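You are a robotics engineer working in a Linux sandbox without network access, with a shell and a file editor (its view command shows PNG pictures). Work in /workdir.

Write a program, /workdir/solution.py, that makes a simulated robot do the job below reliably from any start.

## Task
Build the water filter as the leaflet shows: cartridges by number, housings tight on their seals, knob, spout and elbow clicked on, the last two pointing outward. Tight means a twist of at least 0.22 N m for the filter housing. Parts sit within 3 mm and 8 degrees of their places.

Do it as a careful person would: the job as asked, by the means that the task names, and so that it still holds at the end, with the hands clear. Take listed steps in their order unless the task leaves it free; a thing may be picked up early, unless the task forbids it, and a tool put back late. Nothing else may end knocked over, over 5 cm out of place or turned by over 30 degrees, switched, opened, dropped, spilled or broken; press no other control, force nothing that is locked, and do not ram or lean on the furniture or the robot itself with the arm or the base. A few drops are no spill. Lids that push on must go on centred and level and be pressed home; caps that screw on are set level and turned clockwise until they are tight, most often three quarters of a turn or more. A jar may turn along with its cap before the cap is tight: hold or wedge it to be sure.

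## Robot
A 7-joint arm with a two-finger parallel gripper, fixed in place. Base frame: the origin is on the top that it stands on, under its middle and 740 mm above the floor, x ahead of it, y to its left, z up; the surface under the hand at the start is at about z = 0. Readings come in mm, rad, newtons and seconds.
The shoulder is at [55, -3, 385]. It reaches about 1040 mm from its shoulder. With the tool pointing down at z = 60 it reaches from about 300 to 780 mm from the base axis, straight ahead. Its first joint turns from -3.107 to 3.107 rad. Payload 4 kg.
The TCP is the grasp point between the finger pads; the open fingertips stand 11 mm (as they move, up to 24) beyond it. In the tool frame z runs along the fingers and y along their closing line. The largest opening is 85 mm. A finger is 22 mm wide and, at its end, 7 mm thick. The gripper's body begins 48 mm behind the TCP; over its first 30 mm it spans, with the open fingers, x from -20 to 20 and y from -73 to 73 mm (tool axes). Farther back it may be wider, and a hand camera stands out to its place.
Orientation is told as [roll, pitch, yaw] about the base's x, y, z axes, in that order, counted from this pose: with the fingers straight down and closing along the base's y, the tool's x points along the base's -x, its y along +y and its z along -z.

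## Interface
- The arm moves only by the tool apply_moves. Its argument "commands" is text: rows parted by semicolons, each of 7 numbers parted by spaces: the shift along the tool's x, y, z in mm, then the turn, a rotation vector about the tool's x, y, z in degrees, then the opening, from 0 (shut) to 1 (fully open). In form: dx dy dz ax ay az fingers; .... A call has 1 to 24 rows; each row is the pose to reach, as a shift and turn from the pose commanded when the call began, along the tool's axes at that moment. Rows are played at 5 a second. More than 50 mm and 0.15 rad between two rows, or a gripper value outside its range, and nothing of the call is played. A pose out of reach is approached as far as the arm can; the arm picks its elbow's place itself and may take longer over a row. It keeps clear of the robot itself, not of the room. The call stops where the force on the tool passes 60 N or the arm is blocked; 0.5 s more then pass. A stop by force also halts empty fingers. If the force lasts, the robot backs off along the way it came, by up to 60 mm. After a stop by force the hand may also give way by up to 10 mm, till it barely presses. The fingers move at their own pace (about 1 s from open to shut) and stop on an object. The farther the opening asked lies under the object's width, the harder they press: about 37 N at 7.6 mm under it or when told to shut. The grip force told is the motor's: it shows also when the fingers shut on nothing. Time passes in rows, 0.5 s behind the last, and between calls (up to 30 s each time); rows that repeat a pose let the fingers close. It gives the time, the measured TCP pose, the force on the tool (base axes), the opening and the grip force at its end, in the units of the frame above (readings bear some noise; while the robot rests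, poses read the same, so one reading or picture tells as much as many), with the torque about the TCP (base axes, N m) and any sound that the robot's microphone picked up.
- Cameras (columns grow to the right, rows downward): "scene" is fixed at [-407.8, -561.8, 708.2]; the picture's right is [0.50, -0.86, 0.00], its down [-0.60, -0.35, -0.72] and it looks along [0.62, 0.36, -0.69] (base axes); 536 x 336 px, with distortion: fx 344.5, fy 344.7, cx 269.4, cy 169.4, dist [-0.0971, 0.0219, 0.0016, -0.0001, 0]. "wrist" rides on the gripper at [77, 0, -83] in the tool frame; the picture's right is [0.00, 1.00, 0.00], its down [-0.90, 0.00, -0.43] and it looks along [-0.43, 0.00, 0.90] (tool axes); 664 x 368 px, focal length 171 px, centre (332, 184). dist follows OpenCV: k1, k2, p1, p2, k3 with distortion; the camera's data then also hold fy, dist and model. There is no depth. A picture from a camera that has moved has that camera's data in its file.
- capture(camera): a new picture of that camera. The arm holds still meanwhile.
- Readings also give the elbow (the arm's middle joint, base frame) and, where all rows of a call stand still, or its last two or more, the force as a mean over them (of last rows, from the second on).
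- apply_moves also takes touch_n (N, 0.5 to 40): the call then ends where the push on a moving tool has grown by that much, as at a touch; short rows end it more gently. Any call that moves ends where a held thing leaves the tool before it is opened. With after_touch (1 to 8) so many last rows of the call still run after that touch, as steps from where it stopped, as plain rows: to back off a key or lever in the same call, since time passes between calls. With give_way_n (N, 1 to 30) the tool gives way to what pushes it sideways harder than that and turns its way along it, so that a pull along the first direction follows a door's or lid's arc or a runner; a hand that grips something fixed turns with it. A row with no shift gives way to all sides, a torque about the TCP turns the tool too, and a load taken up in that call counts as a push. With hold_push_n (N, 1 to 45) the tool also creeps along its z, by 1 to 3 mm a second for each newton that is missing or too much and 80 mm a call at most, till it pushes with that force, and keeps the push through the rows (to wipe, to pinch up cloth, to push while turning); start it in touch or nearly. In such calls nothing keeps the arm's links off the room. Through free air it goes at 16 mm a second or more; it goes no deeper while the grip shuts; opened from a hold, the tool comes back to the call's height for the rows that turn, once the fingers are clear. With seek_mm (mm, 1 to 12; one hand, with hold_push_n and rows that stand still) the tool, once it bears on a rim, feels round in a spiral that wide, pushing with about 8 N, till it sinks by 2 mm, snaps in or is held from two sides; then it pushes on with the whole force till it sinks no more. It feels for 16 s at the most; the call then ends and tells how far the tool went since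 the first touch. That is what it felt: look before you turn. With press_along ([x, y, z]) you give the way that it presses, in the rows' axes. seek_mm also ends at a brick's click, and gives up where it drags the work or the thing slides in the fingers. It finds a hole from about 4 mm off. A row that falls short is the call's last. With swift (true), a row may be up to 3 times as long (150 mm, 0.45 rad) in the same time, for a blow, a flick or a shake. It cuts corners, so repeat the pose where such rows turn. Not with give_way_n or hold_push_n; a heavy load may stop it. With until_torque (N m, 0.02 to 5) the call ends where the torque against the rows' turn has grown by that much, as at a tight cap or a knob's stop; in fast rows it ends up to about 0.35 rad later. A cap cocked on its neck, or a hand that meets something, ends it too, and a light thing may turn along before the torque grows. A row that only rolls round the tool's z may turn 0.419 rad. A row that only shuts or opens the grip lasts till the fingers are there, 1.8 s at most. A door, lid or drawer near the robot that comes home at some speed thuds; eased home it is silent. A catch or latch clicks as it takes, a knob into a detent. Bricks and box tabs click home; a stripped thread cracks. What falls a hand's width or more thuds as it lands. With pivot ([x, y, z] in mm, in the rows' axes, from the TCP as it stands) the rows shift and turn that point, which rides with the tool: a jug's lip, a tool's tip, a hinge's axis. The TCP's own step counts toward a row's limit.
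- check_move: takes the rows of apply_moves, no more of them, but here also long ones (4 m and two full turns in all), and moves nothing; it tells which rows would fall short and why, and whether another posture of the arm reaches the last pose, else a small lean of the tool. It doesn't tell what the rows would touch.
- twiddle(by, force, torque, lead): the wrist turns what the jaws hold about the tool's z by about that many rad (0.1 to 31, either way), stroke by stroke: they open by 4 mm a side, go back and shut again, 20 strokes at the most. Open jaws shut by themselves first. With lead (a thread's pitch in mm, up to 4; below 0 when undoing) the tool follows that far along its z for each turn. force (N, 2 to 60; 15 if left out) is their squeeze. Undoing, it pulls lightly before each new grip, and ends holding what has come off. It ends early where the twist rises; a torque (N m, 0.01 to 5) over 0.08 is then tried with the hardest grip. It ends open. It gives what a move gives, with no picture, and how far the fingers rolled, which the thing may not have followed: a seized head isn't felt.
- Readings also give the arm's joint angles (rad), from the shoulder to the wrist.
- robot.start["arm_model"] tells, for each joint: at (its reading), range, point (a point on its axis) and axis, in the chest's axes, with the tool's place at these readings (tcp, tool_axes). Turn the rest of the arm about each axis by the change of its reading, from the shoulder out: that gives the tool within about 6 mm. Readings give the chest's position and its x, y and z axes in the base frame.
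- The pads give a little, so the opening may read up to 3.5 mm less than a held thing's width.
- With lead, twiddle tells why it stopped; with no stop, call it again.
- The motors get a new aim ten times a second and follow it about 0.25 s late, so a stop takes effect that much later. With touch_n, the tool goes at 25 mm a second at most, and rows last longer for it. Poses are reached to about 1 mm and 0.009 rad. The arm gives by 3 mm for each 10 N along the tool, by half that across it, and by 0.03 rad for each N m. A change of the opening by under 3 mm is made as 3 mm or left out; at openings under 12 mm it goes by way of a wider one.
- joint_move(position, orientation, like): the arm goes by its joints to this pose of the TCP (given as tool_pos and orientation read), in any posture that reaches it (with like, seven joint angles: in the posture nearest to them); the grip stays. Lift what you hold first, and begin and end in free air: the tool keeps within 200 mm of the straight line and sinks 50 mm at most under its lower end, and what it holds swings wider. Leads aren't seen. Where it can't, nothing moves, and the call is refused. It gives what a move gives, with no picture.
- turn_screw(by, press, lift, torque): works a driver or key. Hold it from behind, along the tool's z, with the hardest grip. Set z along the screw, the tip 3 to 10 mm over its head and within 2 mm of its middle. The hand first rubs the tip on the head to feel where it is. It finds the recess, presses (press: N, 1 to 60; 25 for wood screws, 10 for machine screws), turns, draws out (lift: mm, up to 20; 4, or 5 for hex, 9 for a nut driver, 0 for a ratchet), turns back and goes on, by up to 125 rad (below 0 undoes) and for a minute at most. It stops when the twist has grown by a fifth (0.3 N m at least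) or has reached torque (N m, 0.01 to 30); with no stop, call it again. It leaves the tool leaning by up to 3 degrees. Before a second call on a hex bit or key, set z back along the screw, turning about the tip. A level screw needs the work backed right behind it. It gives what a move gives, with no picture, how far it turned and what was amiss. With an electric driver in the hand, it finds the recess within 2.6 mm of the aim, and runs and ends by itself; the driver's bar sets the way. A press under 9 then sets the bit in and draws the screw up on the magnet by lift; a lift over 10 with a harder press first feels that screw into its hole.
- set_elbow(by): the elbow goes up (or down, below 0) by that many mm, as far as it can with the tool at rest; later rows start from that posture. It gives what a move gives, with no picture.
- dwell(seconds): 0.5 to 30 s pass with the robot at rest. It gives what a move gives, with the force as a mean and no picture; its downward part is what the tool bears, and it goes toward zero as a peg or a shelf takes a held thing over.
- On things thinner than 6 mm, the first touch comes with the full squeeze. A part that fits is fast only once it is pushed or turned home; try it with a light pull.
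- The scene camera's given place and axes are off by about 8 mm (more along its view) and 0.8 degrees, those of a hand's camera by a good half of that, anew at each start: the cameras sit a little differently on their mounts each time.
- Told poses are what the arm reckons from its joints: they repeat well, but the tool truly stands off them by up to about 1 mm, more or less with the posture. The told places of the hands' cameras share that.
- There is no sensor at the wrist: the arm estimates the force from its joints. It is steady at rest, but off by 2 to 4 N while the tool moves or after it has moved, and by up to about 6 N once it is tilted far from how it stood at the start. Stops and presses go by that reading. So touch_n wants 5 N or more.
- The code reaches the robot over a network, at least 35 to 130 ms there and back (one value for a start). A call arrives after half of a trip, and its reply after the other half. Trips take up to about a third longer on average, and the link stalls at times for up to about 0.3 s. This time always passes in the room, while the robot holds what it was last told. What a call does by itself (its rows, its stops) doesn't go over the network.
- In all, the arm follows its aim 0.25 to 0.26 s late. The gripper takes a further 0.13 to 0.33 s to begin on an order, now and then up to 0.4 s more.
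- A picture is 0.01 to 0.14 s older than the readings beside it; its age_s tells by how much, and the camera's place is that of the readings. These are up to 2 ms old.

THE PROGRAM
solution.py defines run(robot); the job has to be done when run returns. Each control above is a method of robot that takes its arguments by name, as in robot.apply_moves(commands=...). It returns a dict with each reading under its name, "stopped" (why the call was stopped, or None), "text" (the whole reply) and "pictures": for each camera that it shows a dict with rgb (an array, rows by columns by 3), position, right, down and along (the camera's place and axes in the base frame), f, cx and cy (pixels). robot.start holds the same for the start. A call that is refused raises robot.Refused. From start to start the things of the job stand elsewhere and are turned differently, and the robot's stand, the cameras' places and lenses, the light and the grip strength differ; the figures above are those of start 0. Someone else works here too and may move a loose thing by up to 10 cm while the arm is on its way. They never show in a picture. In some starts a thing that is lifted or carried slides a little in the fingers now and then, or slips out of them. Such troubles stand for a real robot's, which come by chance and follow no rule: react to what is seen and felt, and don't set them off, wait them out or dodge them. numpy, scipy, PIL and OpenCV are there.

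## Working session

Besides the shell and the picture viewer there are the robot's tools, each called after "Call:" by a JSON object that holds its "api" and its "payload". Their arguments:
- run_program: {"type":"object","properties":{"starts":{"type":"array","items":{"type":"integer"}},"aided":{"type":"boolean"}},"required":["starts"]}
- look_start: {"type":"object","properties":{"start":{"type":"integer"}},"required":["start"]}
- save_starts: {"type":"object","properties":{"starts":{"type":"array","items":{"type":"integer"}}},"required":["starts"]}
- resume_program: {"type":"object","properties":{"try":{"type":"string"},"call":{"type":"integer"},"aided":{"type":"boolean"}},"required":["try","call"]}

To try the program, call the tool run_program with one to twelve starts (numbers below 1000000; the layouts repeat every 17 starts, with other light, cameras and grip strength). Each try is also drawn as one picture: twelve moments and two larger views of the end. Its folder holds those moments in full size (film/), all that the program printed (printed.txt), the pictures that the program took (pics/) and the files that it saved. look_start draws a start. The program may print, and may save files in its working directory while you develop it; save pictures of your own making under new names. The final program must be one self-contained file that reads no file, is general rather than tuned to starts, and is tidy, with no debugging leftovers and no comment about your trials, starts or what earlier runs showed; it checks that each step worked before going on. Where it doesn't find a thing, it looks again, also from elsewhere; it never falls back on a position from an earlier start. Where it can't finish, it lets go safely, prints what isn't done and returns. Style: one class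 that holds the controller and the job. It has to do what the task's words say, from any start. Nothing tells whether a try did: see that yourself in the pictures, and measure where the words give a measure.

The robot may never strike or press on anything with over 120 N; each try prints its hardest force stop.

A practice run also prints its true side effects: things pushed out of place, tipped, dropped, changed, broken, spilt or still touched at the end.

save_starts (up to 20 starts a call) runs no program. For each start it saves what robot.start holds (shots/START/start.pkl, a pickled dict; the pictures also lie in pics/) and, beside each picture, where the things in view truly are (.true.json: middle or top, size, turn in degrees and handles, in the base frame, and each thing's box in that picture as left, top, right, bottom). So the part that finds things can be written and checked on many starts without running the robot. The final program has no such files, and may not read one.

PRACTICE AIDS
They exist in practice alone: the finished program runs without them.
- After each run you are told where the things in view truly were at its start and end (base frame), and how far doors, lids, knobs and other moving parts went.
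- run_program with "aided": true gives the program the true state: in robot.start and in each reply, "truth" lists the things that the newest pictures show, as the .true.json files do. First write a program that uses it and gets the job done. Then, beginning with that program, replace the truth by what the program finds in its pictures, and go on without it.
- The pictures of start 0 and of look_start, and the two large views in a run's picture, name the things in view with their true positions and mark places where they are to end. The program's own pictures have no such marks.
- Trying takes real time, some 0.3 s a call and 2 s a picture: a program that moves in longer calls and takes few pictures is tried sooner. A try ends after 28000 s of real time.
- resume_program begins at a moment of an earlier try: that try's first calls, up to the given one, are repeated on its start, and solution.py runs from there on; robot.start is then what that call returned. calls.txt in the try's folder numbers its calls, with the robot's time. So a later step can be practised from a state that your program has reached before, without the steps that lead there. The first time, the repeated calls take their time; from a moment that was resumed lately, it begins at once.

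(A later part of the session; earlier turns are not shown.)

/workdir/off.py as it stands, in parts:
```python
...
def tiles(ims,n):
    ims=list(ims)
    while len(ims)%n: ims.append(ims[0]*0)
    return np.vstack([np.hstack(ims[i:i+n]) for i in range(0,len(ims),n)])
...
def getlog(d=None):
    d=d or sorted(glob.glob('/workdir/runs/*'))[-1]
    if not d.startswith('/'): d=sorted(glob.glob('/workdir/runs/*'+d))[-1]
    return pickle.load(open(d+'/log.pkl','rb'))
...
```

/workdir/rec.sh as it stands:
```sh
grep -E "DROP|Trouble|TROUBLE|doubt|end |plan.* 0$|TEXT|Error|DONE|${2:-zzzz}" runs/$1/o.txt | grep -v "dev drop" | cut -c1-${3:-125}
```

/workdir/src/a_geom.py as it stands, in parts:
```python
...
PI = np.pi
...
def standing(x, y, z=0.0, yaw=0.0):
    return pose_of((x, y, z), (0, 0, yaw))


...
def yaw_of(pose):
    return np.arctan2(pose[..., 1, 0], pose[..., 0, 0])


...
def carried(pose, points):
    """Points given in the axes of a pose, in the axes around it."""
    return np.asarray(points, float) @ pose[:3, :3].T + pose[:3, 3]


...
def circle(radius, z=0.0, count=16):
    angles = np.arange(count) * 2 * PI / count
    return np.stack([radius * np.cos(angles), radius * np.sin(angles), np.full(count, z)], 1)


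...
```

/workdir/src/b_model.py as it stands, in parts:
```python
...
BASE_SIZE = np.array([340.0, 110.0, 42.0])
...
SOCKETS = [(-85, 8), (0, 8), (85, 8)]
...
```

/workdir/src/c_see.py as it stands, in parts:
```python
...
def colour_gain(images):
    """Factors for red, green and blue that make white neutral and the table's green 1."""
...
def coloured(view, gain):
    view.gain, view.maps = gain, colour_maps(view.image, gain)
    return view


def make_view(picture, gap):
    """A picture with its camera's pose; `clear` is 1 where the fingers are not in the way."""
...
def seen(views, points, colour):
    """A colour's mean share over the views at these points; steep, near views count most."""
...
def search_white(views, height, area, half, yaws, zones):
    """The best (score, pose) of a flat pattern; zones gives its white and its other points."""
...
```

Call:
{"api": "run_program", "payload": {"starts": [232,229,237,238,239,240,241,242,243,244,245], "aided": true}}

```text
start 232: the program ran to its end; ended at 1361 s after 571 calls; force stops 2, the hardest at 60 N; side effects: none; picture: runs/043_start232/film.png
truly, at the start (base frame, mm): water filter base middle [128.0, -239.0, 34.0], turned -141.0 degrees; housing seal middle [300.0, -285.0, 19.0], turned -134.0 degrees; sediment cartridge middle [300.0, -111.0, 50.0], turned -136.0 degrees; housing seal middle [237.0, -350.0, 19.0], turned -134.0 degrees; carbon cartridge middle [246.0, -9.0, 50.0], turned -134.0 degrees; housing seal middle [175.0, -414.0, 19.0], turned -134.0 degrees; mineral cartridge middle [391.0, -144.0, 50.0], turned -89.0 degrees; filter housing middle [-94.0, -434.0, 58.0], turned -139.0 degrees; filter housing middle [-42.0, -500.0, 58.0], turned -109.0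 degrees; filter housing middle [154.0, -629.0, 58.0], turned 71.0 degrees; gooseneck spout middle [-166.0, -304.0, 65.0], turned 67.0 degrees; inlet elbow middle [329.0, -6.0, 18.0], turned -177.0 degrees; flow knob middle [370.0, -59.0, 13.0], turned 153.0 degrees; seal rest middle [237.0, -350.0, 8.0], turned -134.0 degrees; leaflet middle [362.0, -442.0, 133.0], turned -138.0 degrees
truly, at the end (base frame, mm): water filter base middle [149.0, -226.0, 34.0], turned -137.0 degrees; sediment cartridge middle [217.0, -174.0, 92.0], turned -160.0 degrees; carbon cartridge middle [155.0, -232.0, 92.0], turned 127.0 degrees; mineral cartridge middle [93.0, -290.0, 92.0], turned -165.0 degrees; filter housing middle [155.0, -232.0, 104.0], turned -143.0 degrees; filter housing middle [217.0, -174.0, 104.0], turned -107.0 degrees; filter housing middle [93.0, -290.0, 104.0], turned 92.0 degrees; gooseneck spout middle [46.0, -358.0, 107.0], turned -136.0 degrees; inlet elbow middle [275.0, -156.0, 53.0], turned -99.0 degrees; flow knob middle [24.0, -306.0, 55.0], turned 26.0 degrees; seal rest middle [237.0, -349.0, 8.0], turned -134.0 degrees; leaflet middle [362.0, -442.0, 133.0], turned -138.0 degrees

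start 229: the program ran to its end; ended at 859 s after 361 calls; force stops 0; side effects: none; picture: runs/043_start229/film.png
truly, at the start (base frame, mm): water filter base middle [258.0, -225.0, 34.0], turned -85.0 degrees; housing seal middle [405.0, -186.0, 19.0], turned -93.0 degrees; sediment cartridge middle [292.0, 12.0, 50.0], turned -72.0 degrees; housing seal middle [401.0, -276.0, 19.0], turned -93.0 degrees; carbon cartridge middle [229.0, 71.0, 50.0], turned -159.0 degrees; housing seal middle [397.0, -366.0, 19.0], turned -93.0 degrees; mineral cartridge middle [443.0, -52.0, 50.0], turned -172.0 degrees; filter housing middle [140.0, -470.0, 58.0], turned -57.0 degrees; filter housing middle [343.0, -459.0, 58.0], turned -52.0 degrees; filter housing middle [417.0, -545.0, 58.0], turned -180.0 degrees; gooseneck spout middle [222.0, -563.0, 65.0], turned -136.0 degrees; inlet elbow middle [147.0, 37.0, 18.0], turned -62.0 degrees; flow knob middle [366.0, 109.0, 13.0], turned 77.0 degrees; leaflet middle [576.0, -217.0, 133.0], turned -90.0 degrees; seal rest middle [401.0, -276.0, 8.0], turned -93.0 degrees
truly, at the end (base frame, mm): water filter base middle [257.0, -225.0, 34.0], turned -85.0 degrees; sediment cartridge middle [258.0, -139.0, 92.0], turned -108.0 degrees; carbon cartridge middle [265.0, -224.0, 92.0], turned 131.0 degrees; mineral cartridge middle [273.0, -309.0, 92.0], turned 78.0 degrees; filter housing middle [273.0, -309.0, 104.0], turned -50.0 degrees; filter housing middle [265.0, -224.0, 104.0], turned -74.0 degrees; filter housing middle [258.0, -139.0, 104.0], turned 179.0 degrees; gooseneck spout middle [297.0, -387.0, 107.0], turned -86.0 degrees; inlet elbow middle [252.0, -71.0, 60.0], turned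 -85.0 degrees; flow knob middle [243.0, -372.0, 55.0], turned -53.0 degrees; seal rest middle [403.0, -275.0, 8.0], turned -92.0 degrees; leaflet middle [576.0, -217.0, 133.0], turned -90.0 degrees

start 237: the program ran to its end; ended at 939 s after 399 calls; force stops 0; side effects: none; picture: runs/043_start237/film.png
truly, at the start (base frame, mm): water filter base middle [165.0, -219.0, 34.0], turned -133.0 degrees; housing seal middle [309.0, -251.0, 19.0], turned -132.0 degrees; sediment cartridge middle [285.0, -3.0, 50.0], turned -143.0 degrees; housing seal middle [248.0, -317.0, 19.0], turned -132.0 degrees; carbon cartridge middle [363.0, -31.0, 50.0], turned 28.0 degrees; housing seal middle [188.0, -384.0, 19.0], turned -132.0 degrees; mineral cartridge middle [386.0, -176.0, 50.0], turned -48.0 degrees; filter housing middle [-1.0, -188.0, 58.0], turned 180.0 degrees; filter housing middle [-73.0, -325.0, 58.0], turned -130.0 degrees; filter housing middle [69.0, -562.0, 58.0], turned -135.0 degrees; gooseneck spout middle [-189.0, -337.0, 65.0], turned 144.0 degrees; inlet elbow middle [401.0, 50.0, 18.0], turned -83.0 degrees; flow knob middle [514.0, -78.0, 13.0], turned -16.0 degrees; scrap tray middle [567.0, 72.0, 11.0], turned -135.0 degrees; new cartridge middle [484.0, 173.0, 41.0], turned 135.0 degrees; leaflet middle [868.0, 54.0, 133.0], turned -135.0 degrees
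truly, at the end (base frame, mm): water filter base middle [164.0, -218.0, 34.0], turned -133.0 degrees; housing seal middle [110.0, -285.0, 45.0], turned -132.0 degrees; sediment cartridge middle [228.0, -161.0, 92.0], turned 177.0 degrees; carbon cartridge middle [170.0, -223.0, 92.0], turned -63.0 degrees; mineral cartridge middle [111.0, -285.0, 92.0], turned -139.0 degrees; filter housing middle [111.0, -285.0, 104.0], turned -177.0 degrees; filter housing middle [228.0, -162.0, 104.0], turned -78.0 degrees; filter housing middle [169.0, -223.0, 104.0], turned -158.0 degrees; gooseneck spout middle [69.0, -356.0, 107.0], turned -133.0 degrees; inlet elbow middle [275.0, -112.0, 60.0], turned -133.0 degrees; flow knob middle [44.0, -305.0, 55.0], turned -172.0 degrees; seal rest middle [248.0, -317.0, 8.0], turned -132.0 degrees; leaflet middle [394.0, -402.0, 133.0], turned -132.0 degrees

start 238: the program ran to its end; ended at 966 s after 405 calls; force stops 0; side effects: none; picture: runs/043_start238/film.png
truly, at the start (base frame, mm): water filter base middle [110.0, -240.0, 34.0], turned -130.0 degrees; housing seal middle [247.0, -303.0, 19.0], turned -142.0 degrees; sediment cartridge middle [339.0, -265.0, 50.0], turned -129.0 degrees; housing seal middle [176.0, -358.0, 19.0], turned -142.0 degrees; carbon cartridge middle [256.0, -44.0, 50.0], turned 142.0 degrees; housing seal middle [105.0, -413.0, 19.0], turned -142.0 degrees; mineral cartridge middle [369.0, -216.0, 50.0], turned 47.0 degrees; filter housing middle [-155.0, -346.0, 58.0], turned -48.0 degrees; filter housing middle [-21.0, -470.0, 58.0], turned -131.0 degrees; filter housing middle [52.0, -528.0, 58.0], turned -102.0 degrees; gooseneck spout middle [-95.0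, -432.0, 65.0], turned 36.0 degrees; inlet elbow middle [399.0, -18.0, 18.0], turned 4.0 degrees; flow knob middle [305.0, -192.0, 13.0], turned -85.0 degrees; leaflet middle [280.0, -525.0, 133.0], turned -134.0 degrees; seal rest middle [176.0, -358.0, 8.0], turned -142.0 degrees
truly, at the end (base frame, mm): water filter base middle [108.0, -239.0, 34.0], turned -131.0 degrees; sediment cartridge middle [170.0, -180.0, 92.0], turned -81.0 degrees; carbon cartridge middle [114.0, -244.0, 92.0], turned 71.0 degrees; housing seal middle [58.0, -309.0, 45.0], turned -154.0 degrees; mineral cartridge middle [59.0, -308.0, 92.0], turned -13.0 degrees; filter housing middle [170.0, -179.0, 104.0], turned -6.0 degrees; filter housing middle [114.0, -244.0, 104.0], turned -178.0 degrees; filter housing middle [59.0, -308.0, 104.0], turned -121.0 degrees; gooseneck spout middle [20.0, -381.0, 107.0], turned -131.0 degrees; inlet elbow middle [215.0, -128.0, 60.0], turned -131.0 degrees; flow knob middle [-8.0, -332.0, 55.0], turned 154.0 degrees; seal rest middle [177.0, -358.0, 8.0], turned -142.0 degrees; leaflet middle [280.0, -525.0, 133.0], turned -134.0 degrees

start 239: the program ran to its end; ended at 847 s after 360 calls; force stops 0; side effects: none; picture: runs/043_start239/film.png
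truly, at the start (base frame, mm): water filter base middle [436.0, -77.0, 34.0], turned -49.0 degrees; housing seal middle [473.0, 58.0, 19.0], turned -46.0 degrees; sediment cartridge middle [328.0, 183.0, 50.0], turned -75.0 degrees; housing seal middle [535.0, -7.0, 19.0], turned -46.0 degrees; carbon cartridge middle [238.0, 28.0, 50.0], turned 37.0 degrees; housing seal middle [598.0, -72.0, 19.0], turned -46.0 degrees; mineral cartridge middle [402.0, 153.0, 50.0], turned 132.0 degrees; filter housing middle [441.0, -307.0, 58.0], turned -142.0 degrees; filter housing middle [653.0, -259.0, 58.0], turned -44.0 degrees; filter housing middle [742.0, -153.0, 58.0], turned -17.0 degrees; gooseneck spout middle [529.0, -436.0, 65.0], turned -152.0 degrees; inlet elbow middle [154.0, 224.0, 18.0], turned 155.0 degrees; flow knob middle [371.0, 231.0, 13.0], turned -34.0 degrees; leaflet middle [667.0, 147.0, 133.0], turned -45.0 degrees; seal rest middle [535.0, -7.0, 8.0], turned -46.0 degrees
truly, at the end (base frame, mm): water filter base middle [435.0, -77.0, 34.0], turned -48.0 degrees; sediment cartridge middle [384.0, -9.0, 92.0], turned -85.0 degrees; housing seal middle [384.0, -8.0, 45.0], turned -49.0 degrees; carbon cartridge middle [441.0, -72.0, 92.0], turned 1.0 degrees; housing seal middle [442.0, -72.0, 45.0], turned -50.0 degrees; mineral cartridge middle [497.0, -135.0, 92.0], turned 92.0 degrees; filter housing middle [384.0, -9.0, 104.0], turned -100.0 degrees; filter housing middle [498.0, -135.0, 104.0], turned -57.0 degrees; filter housing middle [441.0, -72.0, 104.0], turned -55.0 degrees; gooseneck spout middle [565.0, -184.0, 107.0], turned -49.0 degrees; inlet elbow middle [339.0, 43.0, 60.0], turned -52.0 degrees; flow knob middle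 [513.0, -204.0, 55.0], turned -164.0 degrees; seal rest middle [535.0, -6.0, 8.0], turned -46.0 degrees; leaflet middle [667.0, 147.0, 133.0], turned -45.0 degrees

start 240: the program ran to its end; ended at 874 s after 365 calls; force stops 0; side effects: none; picture: runs/043_start240/film.png
truly, at the start (base frame, mm): water filter base middle [357.0, -251.0, 34.0], turned -174.0 degrees; housing seal middle [478.0, -395.0, 19.0], turned 174.0 degrees; sediment cartridge middle [608.0, -287.0, 50.0], turned -55.0 degrees; housing seal middle [388.0, -386.0, 19.0], turned 174.0 degrees; carbon cartridge middle [602.0, -105.0, 50.0], turned -133.0 degrees; housing seal middle [299.0, -377.0, 19.0], turned 174.0 degrees; mineral cartridge middle [608.0, -353.0, 50.0], turned -113.0 degrees; filter housing middle [212.0, -91.0, 58.0], turned 58.0 degrees; filter housing middle [37.0, -246.0, 58.0], turned 149.0 degrees; filter housing middle [43.0, -366.0, 58.0], turned 178.0 degrees; gooseneck spout middle [-28.0, -163.0, 65.0], turned -159.0 degrees; inlet elbow middle [754.0, -281.0, 18.0], turned 88.0 degrees; flow knob middle [716.0, -192.0, 13.0], turned -95.0 degrees; leaflet middle [322.0, -549.0, 133.0], turned -179.0 degrees; seal rest middle [388.0, -386.0, 8.0], turned 174.0 degrees
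truly, at the end (base frame, mm): water filter base middle [356.0, -249.0, 34.0], turned -175.0 degrees; housing seal middle [358.0, -256.0, 44.0], turned -176.0 degrees; sediment cartridge middle [442.0, -249.0, 92.0], turned -16.0 degrees; housing seal middle [442.0, -248.0, 44.0], turned -177.0 degrees; carbon cartridge middle [357.0, -256.0, 92.0], turned -154.0 degrees; mineral cartridge middle [272.0, -265.0, 92.0], turned -114.0 degrees; filter housing middle [272.0, -264.0, 104.0], turned 64.0 degrees; filter housing middle [357.0, -257.0, 104.0], turned -155.0 degrees; filter housing middle [441.0, -249.0, 104.0], turned -116.0 degrees; gooseneck spout middle [193.0, -289.0, 107.0], turned -175.0 degrees; inlet elbow middle [510.0, -243.0, 60.0], turned -176.0 degrees; flow knob middle [208.0, -235.0, 55.0], turned 92.0 degrees; seal rest middle [389.0, -386.0, 8.0], turned 174.0 degrees; leaflet middle [322.0, -549.0, 133.0], turned -179.0 degrees

start 241: the program ran to its end; ended at 892 s after 371 calls; force stops 0; side effects: none; picture: runs/043_start241/film.png
truly, at the start (base frame, mm): water filter base middle [495.0, -75.0, 34.0], turned -47.0 degrees; housing seal middle [490.0, 79.0, 19.0], turned -44.0 degrees; sediment cartridge middle [363.0, 173.0, 50.0], turned 138.0 degrees; housing seal middle [555.0, 17.0, 19.0], turned -44.0 degrees; carbon cartridge middle [237.0, -69.0, 50.0], turned 146.0 degrees; housing seal middle [620.0, -45.0, 19.0], turned -44.0 degrees; mineral cartridge middle [353.0, 252.0, 50.0], turned 160.0 degrees; filter housing middle [509.0, -351.0, 58.0], turned 58.0 degrees; filter housing middle [691.0, -280.0, 58.0], turned -84.0 degrees; filter housing middle [753.0, -210.0, 58.0], turned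 -135.0 degrees; gooseneck spout middle [597.0, -457.0, 65.0], turned 74.0 degrees; inlet elbow middle [246.0, 45.0, 18.0], turned -53.0 degrees; flow knob middle [270.0, 178.0, 13.0], turned -46.0 degrees
truly, at the end (base frame, mm): water filter base middle [495.0, -75.0, 34.0], turned -47.0 degrees; sediment cartridge middle [442.0, -8.0, 92.0], turned 78.0 degrees; carbon cartridge middle [501.0, -70.0, 92.0], turned 156.0 degrees; mineral cartridge middle [558.0, -131.0, 92.0], turned 100.0 degrees; filter housing middle [442.0, -8.0, 104.0], turned 35.0 degrees; filter housing middle [500.0, -70.0, 104.0], turned -134.0 degrees; filter housing middle [559.0, -132.0, 104.0], turned -157.0 degrees; gooseneck spout middle [627.0, -178.0, 107.0], turned -47.0 degrees; inlet elbow middle [396.0, 43.0, 60.0], turned -47.0 degrees; flow knob middle [575.0, -200.0, 55.0], turned -166.0 degrees; seal rest middle [555.0, 17.0, 8.0], turned -44.0 degrees; leaflet middle [682.0, 110.0, 133.0], turned -49.0 degrees

start 242: the program ran to its end; ended at 1026 s after 456 calls; force stops 0; side effects: none; picture: runs/043_start242/film.png
truly, at the start (base frame, mm): water filter base middle [413.0, -97.0, 34.0], turned -39.0 degrees; housing seal middle [464.0, 77.0, 19.0], turned -51.0 degrees; sediment cartridge middle [370.0, 115.0, 50.0], turned 109.0 degrees; housing seal middle [520.0, 7.0, 19.0], turned -51.0 degrees; carbon cartridge middle [243.0, 50.0, 50.0], turned 76.0 degrees; housing seal middle [576.0, -64.0, 19.0], turned -51.0 degrees; mineral cartridge middle [297.0, 226.0, 50.0], turned 97.0 degrees; filter housing middle [583.0, -263.0, 58.0], turned -31.0 degrees; filter housing middle [667.0, -202.0, 58.0], turned -45.0 degrees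; filter housing middle [754.0, -79.0, 58.0], turned 163.0 degrees; gooseneck spout middle [489.0, -393.0, 65.0], turned 39.0 degrees; inlet elbow middle [232.0, 134.0, 18.0], turned 32.0 degrees; flow knob middle [213.0, 269.0, 13.0], turned 36.0 degrees; seal rest middle [520.0, 7.0, 8.0], turned -51.0 degrees
truly, at the end (base frame, mm): water filter base middle [412.0, -98.0, 34.0], turned -39.0 degrees; sediment cartridge middle [351.0, -38.0, 92.0], turned 75.0 degrees; carbon cartridge middle [417.0, -92.0, 92.0], turned 46.0 degrees; mineral cartridge middle [483.0, -145.0, 92.0], turned 37.0 degrees; filter housing middle [483.0, -145.0, 104.0], turned -43.0 degrees; filter housing middle [417.0, -92.0, 104.0], turned -56.0 degrees; filter housing middle [351.0, -38.0, 104.0], turned 126.0 degrees; gooseneck spout middle [557.0, -182.0, 107.0], turned -38.0 degrees; inlet elbow middle [298.0, 5.0, 60.0], turned -38.0 degrees; flow knob middle [508.0, -211.0, 55.0], turned -89.0 degrees; seal rest middle [521.0, 6.0, 8.0], turned -52.0 degrees

start 243: the program ran to its end; ended at 860 s after 361 calls; force stops 0; side effects: none; picture: runs/043_start243/film.png
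truly, at the start (base frame, mm): water filter base middle [65.0, -316.0, 34.0], turned -143.0 degrees; housing seal middle [196.0, -370.0, 19.0], turned -124.0 degrees; sediment cartridge middle [276.0, -336.0, 50.0], turned 71.0 degrees; housing seal middle [146.0, -444.0, 19.0], turned -124.0 degrees; carbon cartridge middle [183.0, -112.0, 50.0], turned -1.0 degrees; housing seal middle [95.0, -519.0, 19.0], turned -124.0 degrees; mineral cartridge middle [301.0, -222.0, 50.0], turned -54.0 degrees; filter housing middle [-264.0, -373.0, 58.0], turned -133.0 degrees; filter housing middle [-103.0, -513.0, 58.0], turned -62.0 degrees; filter housing middle [62.0, -651.0, 58.0], turned 164.0 degrees; gooseneck spout middle [-308.0, -471.0, 65.0], turned 111.0 degrees; inlet elbow middle [274.0, -128.0, 18.0], turned -44.0 degrees; flow knob middle [430.0, -259.0, 13.0], turned -19.0 degrees; seal rest middle [146.0, -444.0, 8.0], turned -124.0 degrees
truly, at the end (base frame, mm): water filter base middle [64.0, -313.0, 34.0], turned -143.0 degrees; sediment cartridge middle [137.0, -269.0, 92.0], turned 92.0 degrees; carbon cartridge middle [69.0, -320.0, 92.0], turned -71.0 degrees; mineral cartridge middle [0.0, -371.0, 92.0], turned -114.0 degrees; filter housing middle [137.0, -269.0, 104.0], turned -101.0 degrees; filter housing middle [68.0, -320.0, 104.0], turned -78.0 degrees; filter housing middle [0.0, -371.0, 104.0], turned 162.0 degrees; gooseneck spout middle [-54.0, -433.0, 107.0], turned -143.0 degrees; inlet elbow middle [192.0, -228.0, 60.0], turned -144.0 degrees; flow knob middle [-70.0, -379.0, 55.0], turned 131.0 degrees; seal rest middle [145.0, -444.0, 8.0], turned -124.0 degrees; leaflet middle [314.0, -520.0, 133.0], turned -135.0 degrees

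start 244: the program ran to its end; ended at 322 s after 218 calls; force stops 3, the hardest at 68 N; side effects: none; picture: runs/043_start244/film.png
truly, at the start (base frame, mm): water filter base middle [296.0, -129.0, 34.0], turned -92.0 degrees; housing seal middle [414.0, -86.0, 19.0], turned -94.0 degrees; sediment cartridge middle [310.0, 80.0, 50.0], turned -171.0 degrees; housing seal middle [408.0, -176.0, 19.0], turned -94.0 degrees; carbon cartridge middle [178.0, 94.0, 50.0], turned 159.0 degrees; housing seal middle [402.0, -266.0, 19.0], turned -94.0 degrees; mineral cartridge middle [499.0, 102.0, 50.0], turned 132.0 degrees; filter housing middle [120.0, -301.0, 58.0], turned 57.0 degrees; filter housing middle [251.0, -371.0, 58.0], turned -88.0 degrees; filter housing middle [396.0, -498.0, 58.0], turned 29.0 degrees; gooseneck spout middle [154.0, -386.0, 65.0], turned -170.0 degrees; inlet elbow middle [255.0, 200.0, 18.0], turned 102.0 degrees; flow knob middle [342.0, 144.0, 13.0], turned 160.0 degrees; leaflet middle [568.0, -158.0, 133.0], turned -87.0 degrees; seal rest middle [408.0, -176.0, 8.0], turned -94.0 degrees
truly, at the end (base frame, mm): water filter base middle [296.0, -129.0, 34.0], turned -92.0 degrees; housing seal middle [414.0, -86.0, 19.0], turned -94.0 degrees; sediment cartridge middle [310.0, 80.0, 50.0], turned -171.0 degrees; housing seal middle [408.0, -176.0, 19.0], turned -94.0 degrees; carbon cartridge middle [178.0, 94.0, 50.0], turned 159.0 degrees; housing seal middle [402.0, -266.0, 19.0], turned -94.0 degrees; mineral cartridge middle [499.0, 102.0, 50.0], turned 132.0 degrees; filter housing middle [120.0, -301.0, 58.0], turned 57.0 degrees; filter housing middle [251.0, -371.0, 58.0],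 turned -88.0 degrees; filter housing middle [396.0, -498.0, 58.0], turned 29.0 degrees; gooseneck spout middle [154.0, -386.0, 65.0], turned -170.0 degrees; inlet elbow middle [255.0, 200.0, 18.0], turned 102.0 degrees; leaflet middle [568.0, -158.0, 133.0], turned -87.0 degrees; seal rest middle [408.0, -176.0, 8.0], turned -94.0 degrees

start 245: the program ran to its end; ended at 934 s after 399 calls; force stops 0; side effects: none; picture: runs/043_start245/film.png
truly, at the start (base frame, mm): water filter base middle [268.0, 264.0, 34.0], turned -103.0 degrees; housing seal middle [405.0, 304.0, 19.0], turned -90.0 degrees; sediment cartridge middle [275.0, 523.0, 50.0], turned -3.0 degrees; housing seal middle [405.0, 214.0, 19.0], turned -90.0 degrees; carbon cartridge middle [112.0, 491.0, 50.0], turned -161.0 degrees; housing seal middle [406.0, 124.0, 19.0], turned -90.0 degrees; mineral cartridge middle [396.0, 519.0, 50.0], turned 42.0 degrees; filter housing middle [189.0, 24.0, 58.0], turned 34.0 degrees; filter housing middle [303.0, -70.0, 58.0], turned 179.0 degrees; filter housing middle [389.0, -79.0, 58.0], turned 23.0 degrees; gooseneck spout middle [160.0, -111.0, 65.0], turned 102.0 degrees; inlet elbow middle [88.0, 565.0, 18.0], turned 82.0 degrees; flow knob middle [499.0, 575.0, 13.0], turned -41.0 degrees; leaflet middle [586.0, 250.0, 133.0], turned -90.0 degrees; seal rest middle [405.0, 214.0, 8.0], turned -90.0 degrees
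truly, at the end (base frame, mm): water filter base middle [265.0, 258.0, 34.0], turned -104.0 degrees; sediment cartridge middle [295.0, 338.0, 92.0], turned -14.0 degrees; carbon cartridge middle [273.0, 256.0, 92.0], turned 162.0 degrees; mineral cartridge middle [252.0, 173.0, 92.0], turned 31.0 degrees; filter housing middle [252.0, 174.0, 104.0], turned 76.0 degrees; filter housing middle [273.0, 256.0, 104.0], turned -121.0 degrees; filter housing middle [294.0, 338.0, 104.0], turned 84.0 degrees; gooseneck spout middle [249.0, 91.0, 107.0], turned -105.0 degrees; inlet elbow middle [311.0, 405.0, 60.0], turned -104.0 degrees; flow knob middle [203.0, 123.0, 55.0], turned 28.0 degrees; seal rest middle [407.0, 212.0, 8.0], turned -90.0 degrees; leaflet middle [586.0, 250.0, 133.0], turned -90.0 degrees
```

```bash
cd /workdir && cut -c1-170 runs/043_start244/o.txt | head -60; echo; ./rec.sh 043_start232 "elbow|HEARD|MOVED|pointing" 170 | tail -60
```

```text
 33 TEXT apply_moves stopped in row 9: the force on the tool passed its limit at 64 N (the readings are from after the stop); the c
Trouble: stopped in row 9: the force on the tool passed its limit at 64 N (the readings are from after the stop); the commanded pose is now the measured one
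 34 TROUBLE 0 [606.1 -186.4 352] [414 -86 19] tilt 0; [408 -176 19] tilt 0; [402 -266 19] tilt 0;
 69 TEXT apply_moves stopped in row 7: the force on the tool passed its limit at 65 N (the readings are from after the stop); the c
Trouble: stopped in row 7: the force on the tool passed its limit at 65 N (the readings are from after the stop); the commanded pose is now the measured one
 70 TROUBLE 1 [620.9 -170.8 344.1] [414 -86 19] tilt 0; [408 -176 19] tilt 0; [402 -266 19] tilt 0;
105 TEXT apply_moves stopped in row 9: the arm was blocked (hand on something outside); the commanded pose is now the measured one
Trouble: stopped in row 9: the arm was blocked (hand on something outside); the commanded pose is now the measured one
106 TROUBLE 2 [605.2 -185.4 351.9] [414 -86 19] tilt 0; [408 -176 19] tilt 0; [402 -266 19] tilt 0;
141 TEXT apply_moves stopped in row 8: the force on the tool passed its limit at 68 N (the readings are from after the stop); the c
Trouble: stopped in row 8: the force on the tool passed its limit at 68 N (the readings are from after the stop); the commanded pose is now the measured one
142 TROUBLE 3 [614.5 -182 345.1] [414 -86 19] tilt 0; [408 -176 19] tilt 0; [402 -266 19] tilt 0;
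177 TEXT apply_moves stopped in row 9: the arm was blocked (hand on something outside); the commanded pose is now the measured one
Trouble: stopped in row 9: the arm was blocked (hand on something outside); the commanded pose is now the measured one
178 TROUBLE 4 [602.5 -182.4 355.9] [414 -86 19] tilt 0; [408 -176 19] tilt 0; [402 -266 19] tilt 0;
214 TEXT apply_moves stopped in row 9: the arm was blocked (hand on something outside); the commanded pose is now the measured one
Trouble: stopped in row 9: the arm was blocked (hand on something outside); the commanded pose is now the measured one
215 TROUBLE 5 [605.9 -186.9 353.2] [414 -86 19] tilt 0; [408 -176 19] tilt 0; [402 -266 19] tilt 0;
Giving up: the seal could not be fitted. Not fitted: seal, seal, seal, sediment, carbon, mineral, housing, housing, housing, knob, spout, elbow
Traceback (most recent call last):
  File "solution.py", line 1790, in run
    try: _run(Proxy(robot))
         ~~~~^^^^^^^^^^^^^^
  File "solution.py", line 1733, in run
    FilterBuilder(robot).build()
    ~~~~~~~~~~~~~~~~~~~~~~~~~~^^
  File "solution.py", line 1729, in build
    DBG('DONE', self.look_from([overlook(self.world.base[:3, 3], HIGH)]) and FINAL())
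                                         ~~~~~~~~~~~~~~~^^^^^^^
TypeError: 'NoneType' object is not subscriptable

END calls 218 cpu 10 time 322.0

332 TROUBLE 0 [258.4 -140.6 139.7] [253 -144 61] tilt 0;
366 reading elbow 0.6 0.75 [-2.7 -6.3 4.5 -12.1 4.7 -3.9]
366 doubt elbow inf 0.75 [-144.4 11 64] 0.23 true [-0.8 1.8 -2.4] tilt 0 yaw -1
366 plan elbow 10.5 26 [-0.19 263.1 73.4 0.49 0.32 -0.24] 1
369 locate elbow 0.41 true [-1 1.7 -2.4] tilt 0 yaw -1 
371 locate elbow 0.44 true [-1.4 1.8 -2.4] tilt 0 yaw -1 
376 TEXT apply_moves stopped in row 9: the force on the tool passed its limit at 60 N (the readings are from after the stop); the c
Trouble: stopped in row 9: the force on the tool passed its limit at 60 N (the readings are from after the stop); the commanded pose is now the measured one
377 MOVED water filter base [128 -239 34] [157 -224 34] tilt 0
377 TROUBLE 1 [257.5 -144.4 180.5] [260 -142 169] tilt 18;
385 MOVED inlet elbow [329 -6 18] [379 -87 18] tilt 0
413 reading elbow 0.36 0.26 [-8 -12.1 59.4 -113.6 61.4 70.5]
413 doubt elbow inf 0.36 [-127.3 1.63 72] 1.57 true [147.8 71.4 -45.5] tilt 0 yaw 174
417 reading elbow 0.87 0.88 [-1.1 0.2 -0.1 1.6 1.2 -0.8]
417 doubt elbow 1.42 0.87 [-278.9 42.5 18] 0 true [-0.4 0.1 0] tilt 0 yaw 0
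417 plan elbow 7.15 26 [-0.28 388.8 27.9 -0.02 0.21 0] 1
419 locate elbow 0.75 true [-0.3 -0.1 0] tilt 0 yaw -1 
421 locate elbow 0.73 true [-0.3 -0.1 0] tilt 0 yaw -1 
427 load elbow true [0.4 -0.3 0.4] tilt 1 yaw -0
440 MOVED water filter base [157 -224 34] [149 -226 34] tilt 0
443 pointing 15.6 true [19.6 -10.6 -7] tilt 90 yaw 39
Trouble: the elbow does not sit as it should
444 TROUBLE 2 [262.2 -143.7 139.8] [275 -156 53] tilt 90;
477 reading elbow 0.25 0.22 [-19.3 -7.6 46 -105.9 65.1 66.2]
477 doubt elbow inf 0.25 [-125.6 7.13 72] 1.57 true [49.3 8.7 -10.5] tilt 90 yaw -58
481 reading elbow 0.17 0.26 [4.5 -0.5 -1.7 -19 -2.5 -65]
481 doubt elbow 1.12 0.17 [-549.7 211.6 12.8] 1.57 true [-406.1 -124.4 41.8] tilt 90 yaw 128
485 reading elbow 0.26 0.26 [12.9 -7.9 12.9 -90.6 -41.1 92.6]
485 doubt elbow 0.96 0.26 [-538.4 -60.5 18] 0 true [-201.1 -328.4 35] tilt 90 yaw -50
489 reading elbow 0.2 0.26 [26.9 -24.6 22.5 -112.9 -91.1 3.3]
489 doubt elbow 0.93 0.2 [-567.9 219.8 30] 1.57 true [-419.3 -136.9 31.5] tilt 90 yaw 147
493 reading elbow 0.25 0.29 [-6.3 5.3 26.1 26 42.2 -86]
493 doubt elbow 0.89 0.25 [-537.5 -59 30] 1.57 true [-207.1 -320.3 31.5] tilt 90 yaw 154
497 reading elbow 0.36 0.41 [-7.9 3.7 -5.3 6.4 -1.1 -13.7]
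497 doubt elbow 0.86 0.36 [-180.8 44.7 30] 1.57 true [-16.7 -1.3 31.5] tilt 90 yaw 36
502 reading elbow 0.19 0.36 [23.7 0.3 3.5 -1.8 -6.4 4.4]
502 doubt elbow 0.85 0.19 [67 200.8 72] 1.57 true [58.4 281.7 -10.5] tilt 90 yaw -142
506 reading elbow 0.36 0.45 [-12.6 -6.1 38.8 -30.8 84.6 16.6]
506 doubt elbow 0.84 0.36 [-189 39 30] 1.57 true [-18.8 -11.1 31.5] tilt 90 yaw -53
Trouble: no elbow was found
507 TROUBLE 3 [280 -155.2 116.6] [275 -156 53] tilt 90;
515 TEXT unwound [-3.06 1.25 -2.17 1.96 0.84 1.84 0.93] [-1.18 0.37 0.02 1.39 -0 1.39 0]
543 reading elbow 0.48 0.25 [-10.5 9.2 57.4 37.6 -16.5 103.2]
543 doubt elbow inf 0.48 [-122 19.9 60] 0 true [51.9 19.8 -7] tilt 90 yaw -93
547 reading elbow 0.2 0.26 [4.2 11.5 -3.2 25.3 -1.8 72.7]
547 doubt elbow 1.11 0.2 [-573.8 214.7 12.8] 1.57 true [-424.5 -137.5 41.8] tilt 90 yaw 139
551 reading elbow 0.25 0.15 [31.5 6.7 38.9 -129.4 -13.4 122.7]
551 doubt elbow 1 0.25 [-540.5 -70.1 30] 1.57 true [-201.6 -330.4 31.5] tilt 90 yaw 87
555 reading elbow 0.23 0.25 [5 -18.9 13.2 -89.6 -28.2 2.3]
555 doubt elbow 0.95 0.23 [-540.1 -65 30] 1.57 true [-204.8 -326.3 31.5] tilt 90 yaw -32
559 reading elbow 0.26 0.13 [23.3 -11.6 0.6 -116.7 13.3 121.7]
559 doubt elbow 0.94 0.26 [-574.9 228.8 12.8] 1.57 true [-436.2 -129 41.8] tilt 90 yaw 127
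560 TEXT apply_moves stopped in row 6: the arm was blocked (hand on something outside); the commanded pose is now the measured one
Trouble: stopped in row 6: the arm was blocked (hand on something outside); the commanded pose is now the measured one
561 TROUBLE 4 [760.2 -32.6 134.5] [275 -156 53] tilt 90;
565 TEXT apply_moves stopped in row 11: the force on the tool passed its limit at 60 N (the readings are from after the stop); the 
Trouble: stopped in row 11: the force on the tool passed its limit at 60 N (the readings are from after the stop); the commanded pose is now the measured one
566 TROUBLE 5 [531.1 -331.9 346.1] [275 -156 53] tilt 90;
Giving up: the elbow could not be fitted. Not fitted: elbow
571 DONE sed 0 car 1 min 1 hou 1 hou 1 hou 1 kno 1 spo 1/y1 elb 31/t90/y38
```

```bash
cd /workdir && grep -E "Trouble|MOVED|DONE" runs/043_start{229,237,238,239,240,241,242,243,245}/o.txt | cut -c10-150
```

```text
start229/o.txt:332 MOVED inlet elbow [147 37 18] [394 38 18] tilt 0
start229/o.txt:361 DONE sed 1 car 0 min 1 hou 1 hou 1 hou 1 kno 1 spo 1/y-1 elb 0/y0
start237/o.txt:Trouble: the arm did not get where it should
start237/o.txt:399 DONE sed 0 car 0 min 1 hou 1 hou 1 hou 1 kno 1 spo 2/y0 elb 1/y0
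start238/o.txt:376 MOVED inlet elbow [399 -18 18] [409 -8 18] tilt 0
start238/o.txt:405 DONE sed 0 car 0 min 1 hou 1 hou 1 hou 1 kno 1 spo 1/y0 elb 0/y0
start239/o.txt:360 DONE sed 1 car 0 min 1 hou 1 hou 1 hou 1 kno 1 spo 2/y-1 elb 1/y-4
start240/o.txt:365 DONE sed 1 car 1 min 1 hou 1 hou 1 hou 1 kno 1 spo 1/y0 elb 1/y-1
start241/o.txt:371 DONE sed 1 car 0 min 1 hou 1 hou 1 hou 1 kno 1 spo 1/y0 elb 0/y0
start242/o.txt:Trouble: the spout did not go onto its seat
start242/o.txt:365 MOVED gooseneck spout [548 -176 123] [580 -287 65] tilt 0
start242/o.txt:427 MOVED inlet elbow [232 134 18] [353 159 18] tilt 0
start242/o.txt:456 DONE sed 0 car 0 min 0 hou 1 hou 1 hou 1 kno 0 spo 1/y1 elb 1/y1
start243/o.txt:361 DONE sed 1 car 1 min 1 hou 1 hou 1 hou 1 kno 1 spo 2/y0 elb 1/y-1
start245/o.txt:320 MOVED water filter base [268 264 34] [265 258 34] tilt 0
start245/o.txt:399 DONE sed 2 car 0 min 1 hou 1 hou 1 hou 1 kno 0 spo 2/y-1 elb 1/y0
```

```bash
cd /workdir && cat lib.py; cat > t53.py <<'EOF'
exec(open('/workdir/lib.py').read())
S,L=getlog('043_start244')
idx=[i for i in range(1,33) if L[i-1][0]=='capture']; print(idx)
V=[make_view(pic(L,i),85) for i in idx]
for n in (6,12):
    g=colour_gain([v.image for v in V[:n]]); print(1/g)
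    vs=[coloured(v,g) for v in V[:n]]
    def zones(x, y):
        beyond = np.maximum(abs(x) - BASE_SIZE[0] / 2, abs(y) - BASE_SIZE[1] / 2)
        return (beyond < 0) & (beyond > -25), (beyond > 0) & (beyond < 25)
    score, pose = search_white(vs, BASE_SIZE[2], standing(250, 0), (650, 850), np.arange(0, PI, 0.05), zones)
    spigots = np.vstack([circle(3, 62, 6) + (*socket, 0) for socket in SOCKETS])
    poses = [pose, pose @ standing(0, 0, 0, PI)]
    print(score,pose[:2,3],np.degrees(yaw_of(pose)),[seen(vs, carried(pose, spigots), 'blue') for pose in poses])
cv2.imwrite('v/a.png',tiles([v.image[:,:,::-1] for v in V[:6]],2))
EOF
python t53.py
```

```text
exec(open('/workdir/t42.py').read().split("def job")[0])
[3, 5, 7, 9, 11, 13, 16, 18, 20, 22, 24, 26, 28, 30, 32]
[95.6  93.   83.26]
0.24696474 [  -4. -618.] 20.053522829578814 [array([0.19, 0.17, 0.16, 0.14, 0.15, 0.18, 0.13, 0.13, 0.13, 0.1 , 0.1 , 0.1 , 0.12, 0.1 , 0.11, 0.1 , 0.12, 0.16]), array([0.21, 0.3 , 0.34, 0.32, 0.28, 0.22, 0.14, 0.12, 0.13, 0.1 , 0.14, 0.16, 0.15, 0.16, 0.15, 0.14, 0.17, 0.18])]
[94.54 91.   80.02]
0.21165942 [132. 282.] 177.6169164905552 [array([0.  , 0.01, 0.02, 0.02, 0.02, 0.01, 0.  , 0.  , 0.  , 0.  , 0.  , 0.  , 0.01, 0.02, 0.03, 0.01, 0.  , 0.  ]), array([0.  , 0.  , 0.  , 0.  , 0.  , 0.  , 0.  , 0.  , 0.  , 0.  , 0.  , 0.  , 0.02, 0.02, 0.02, 0.02, 0.02, 0.02])]
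```

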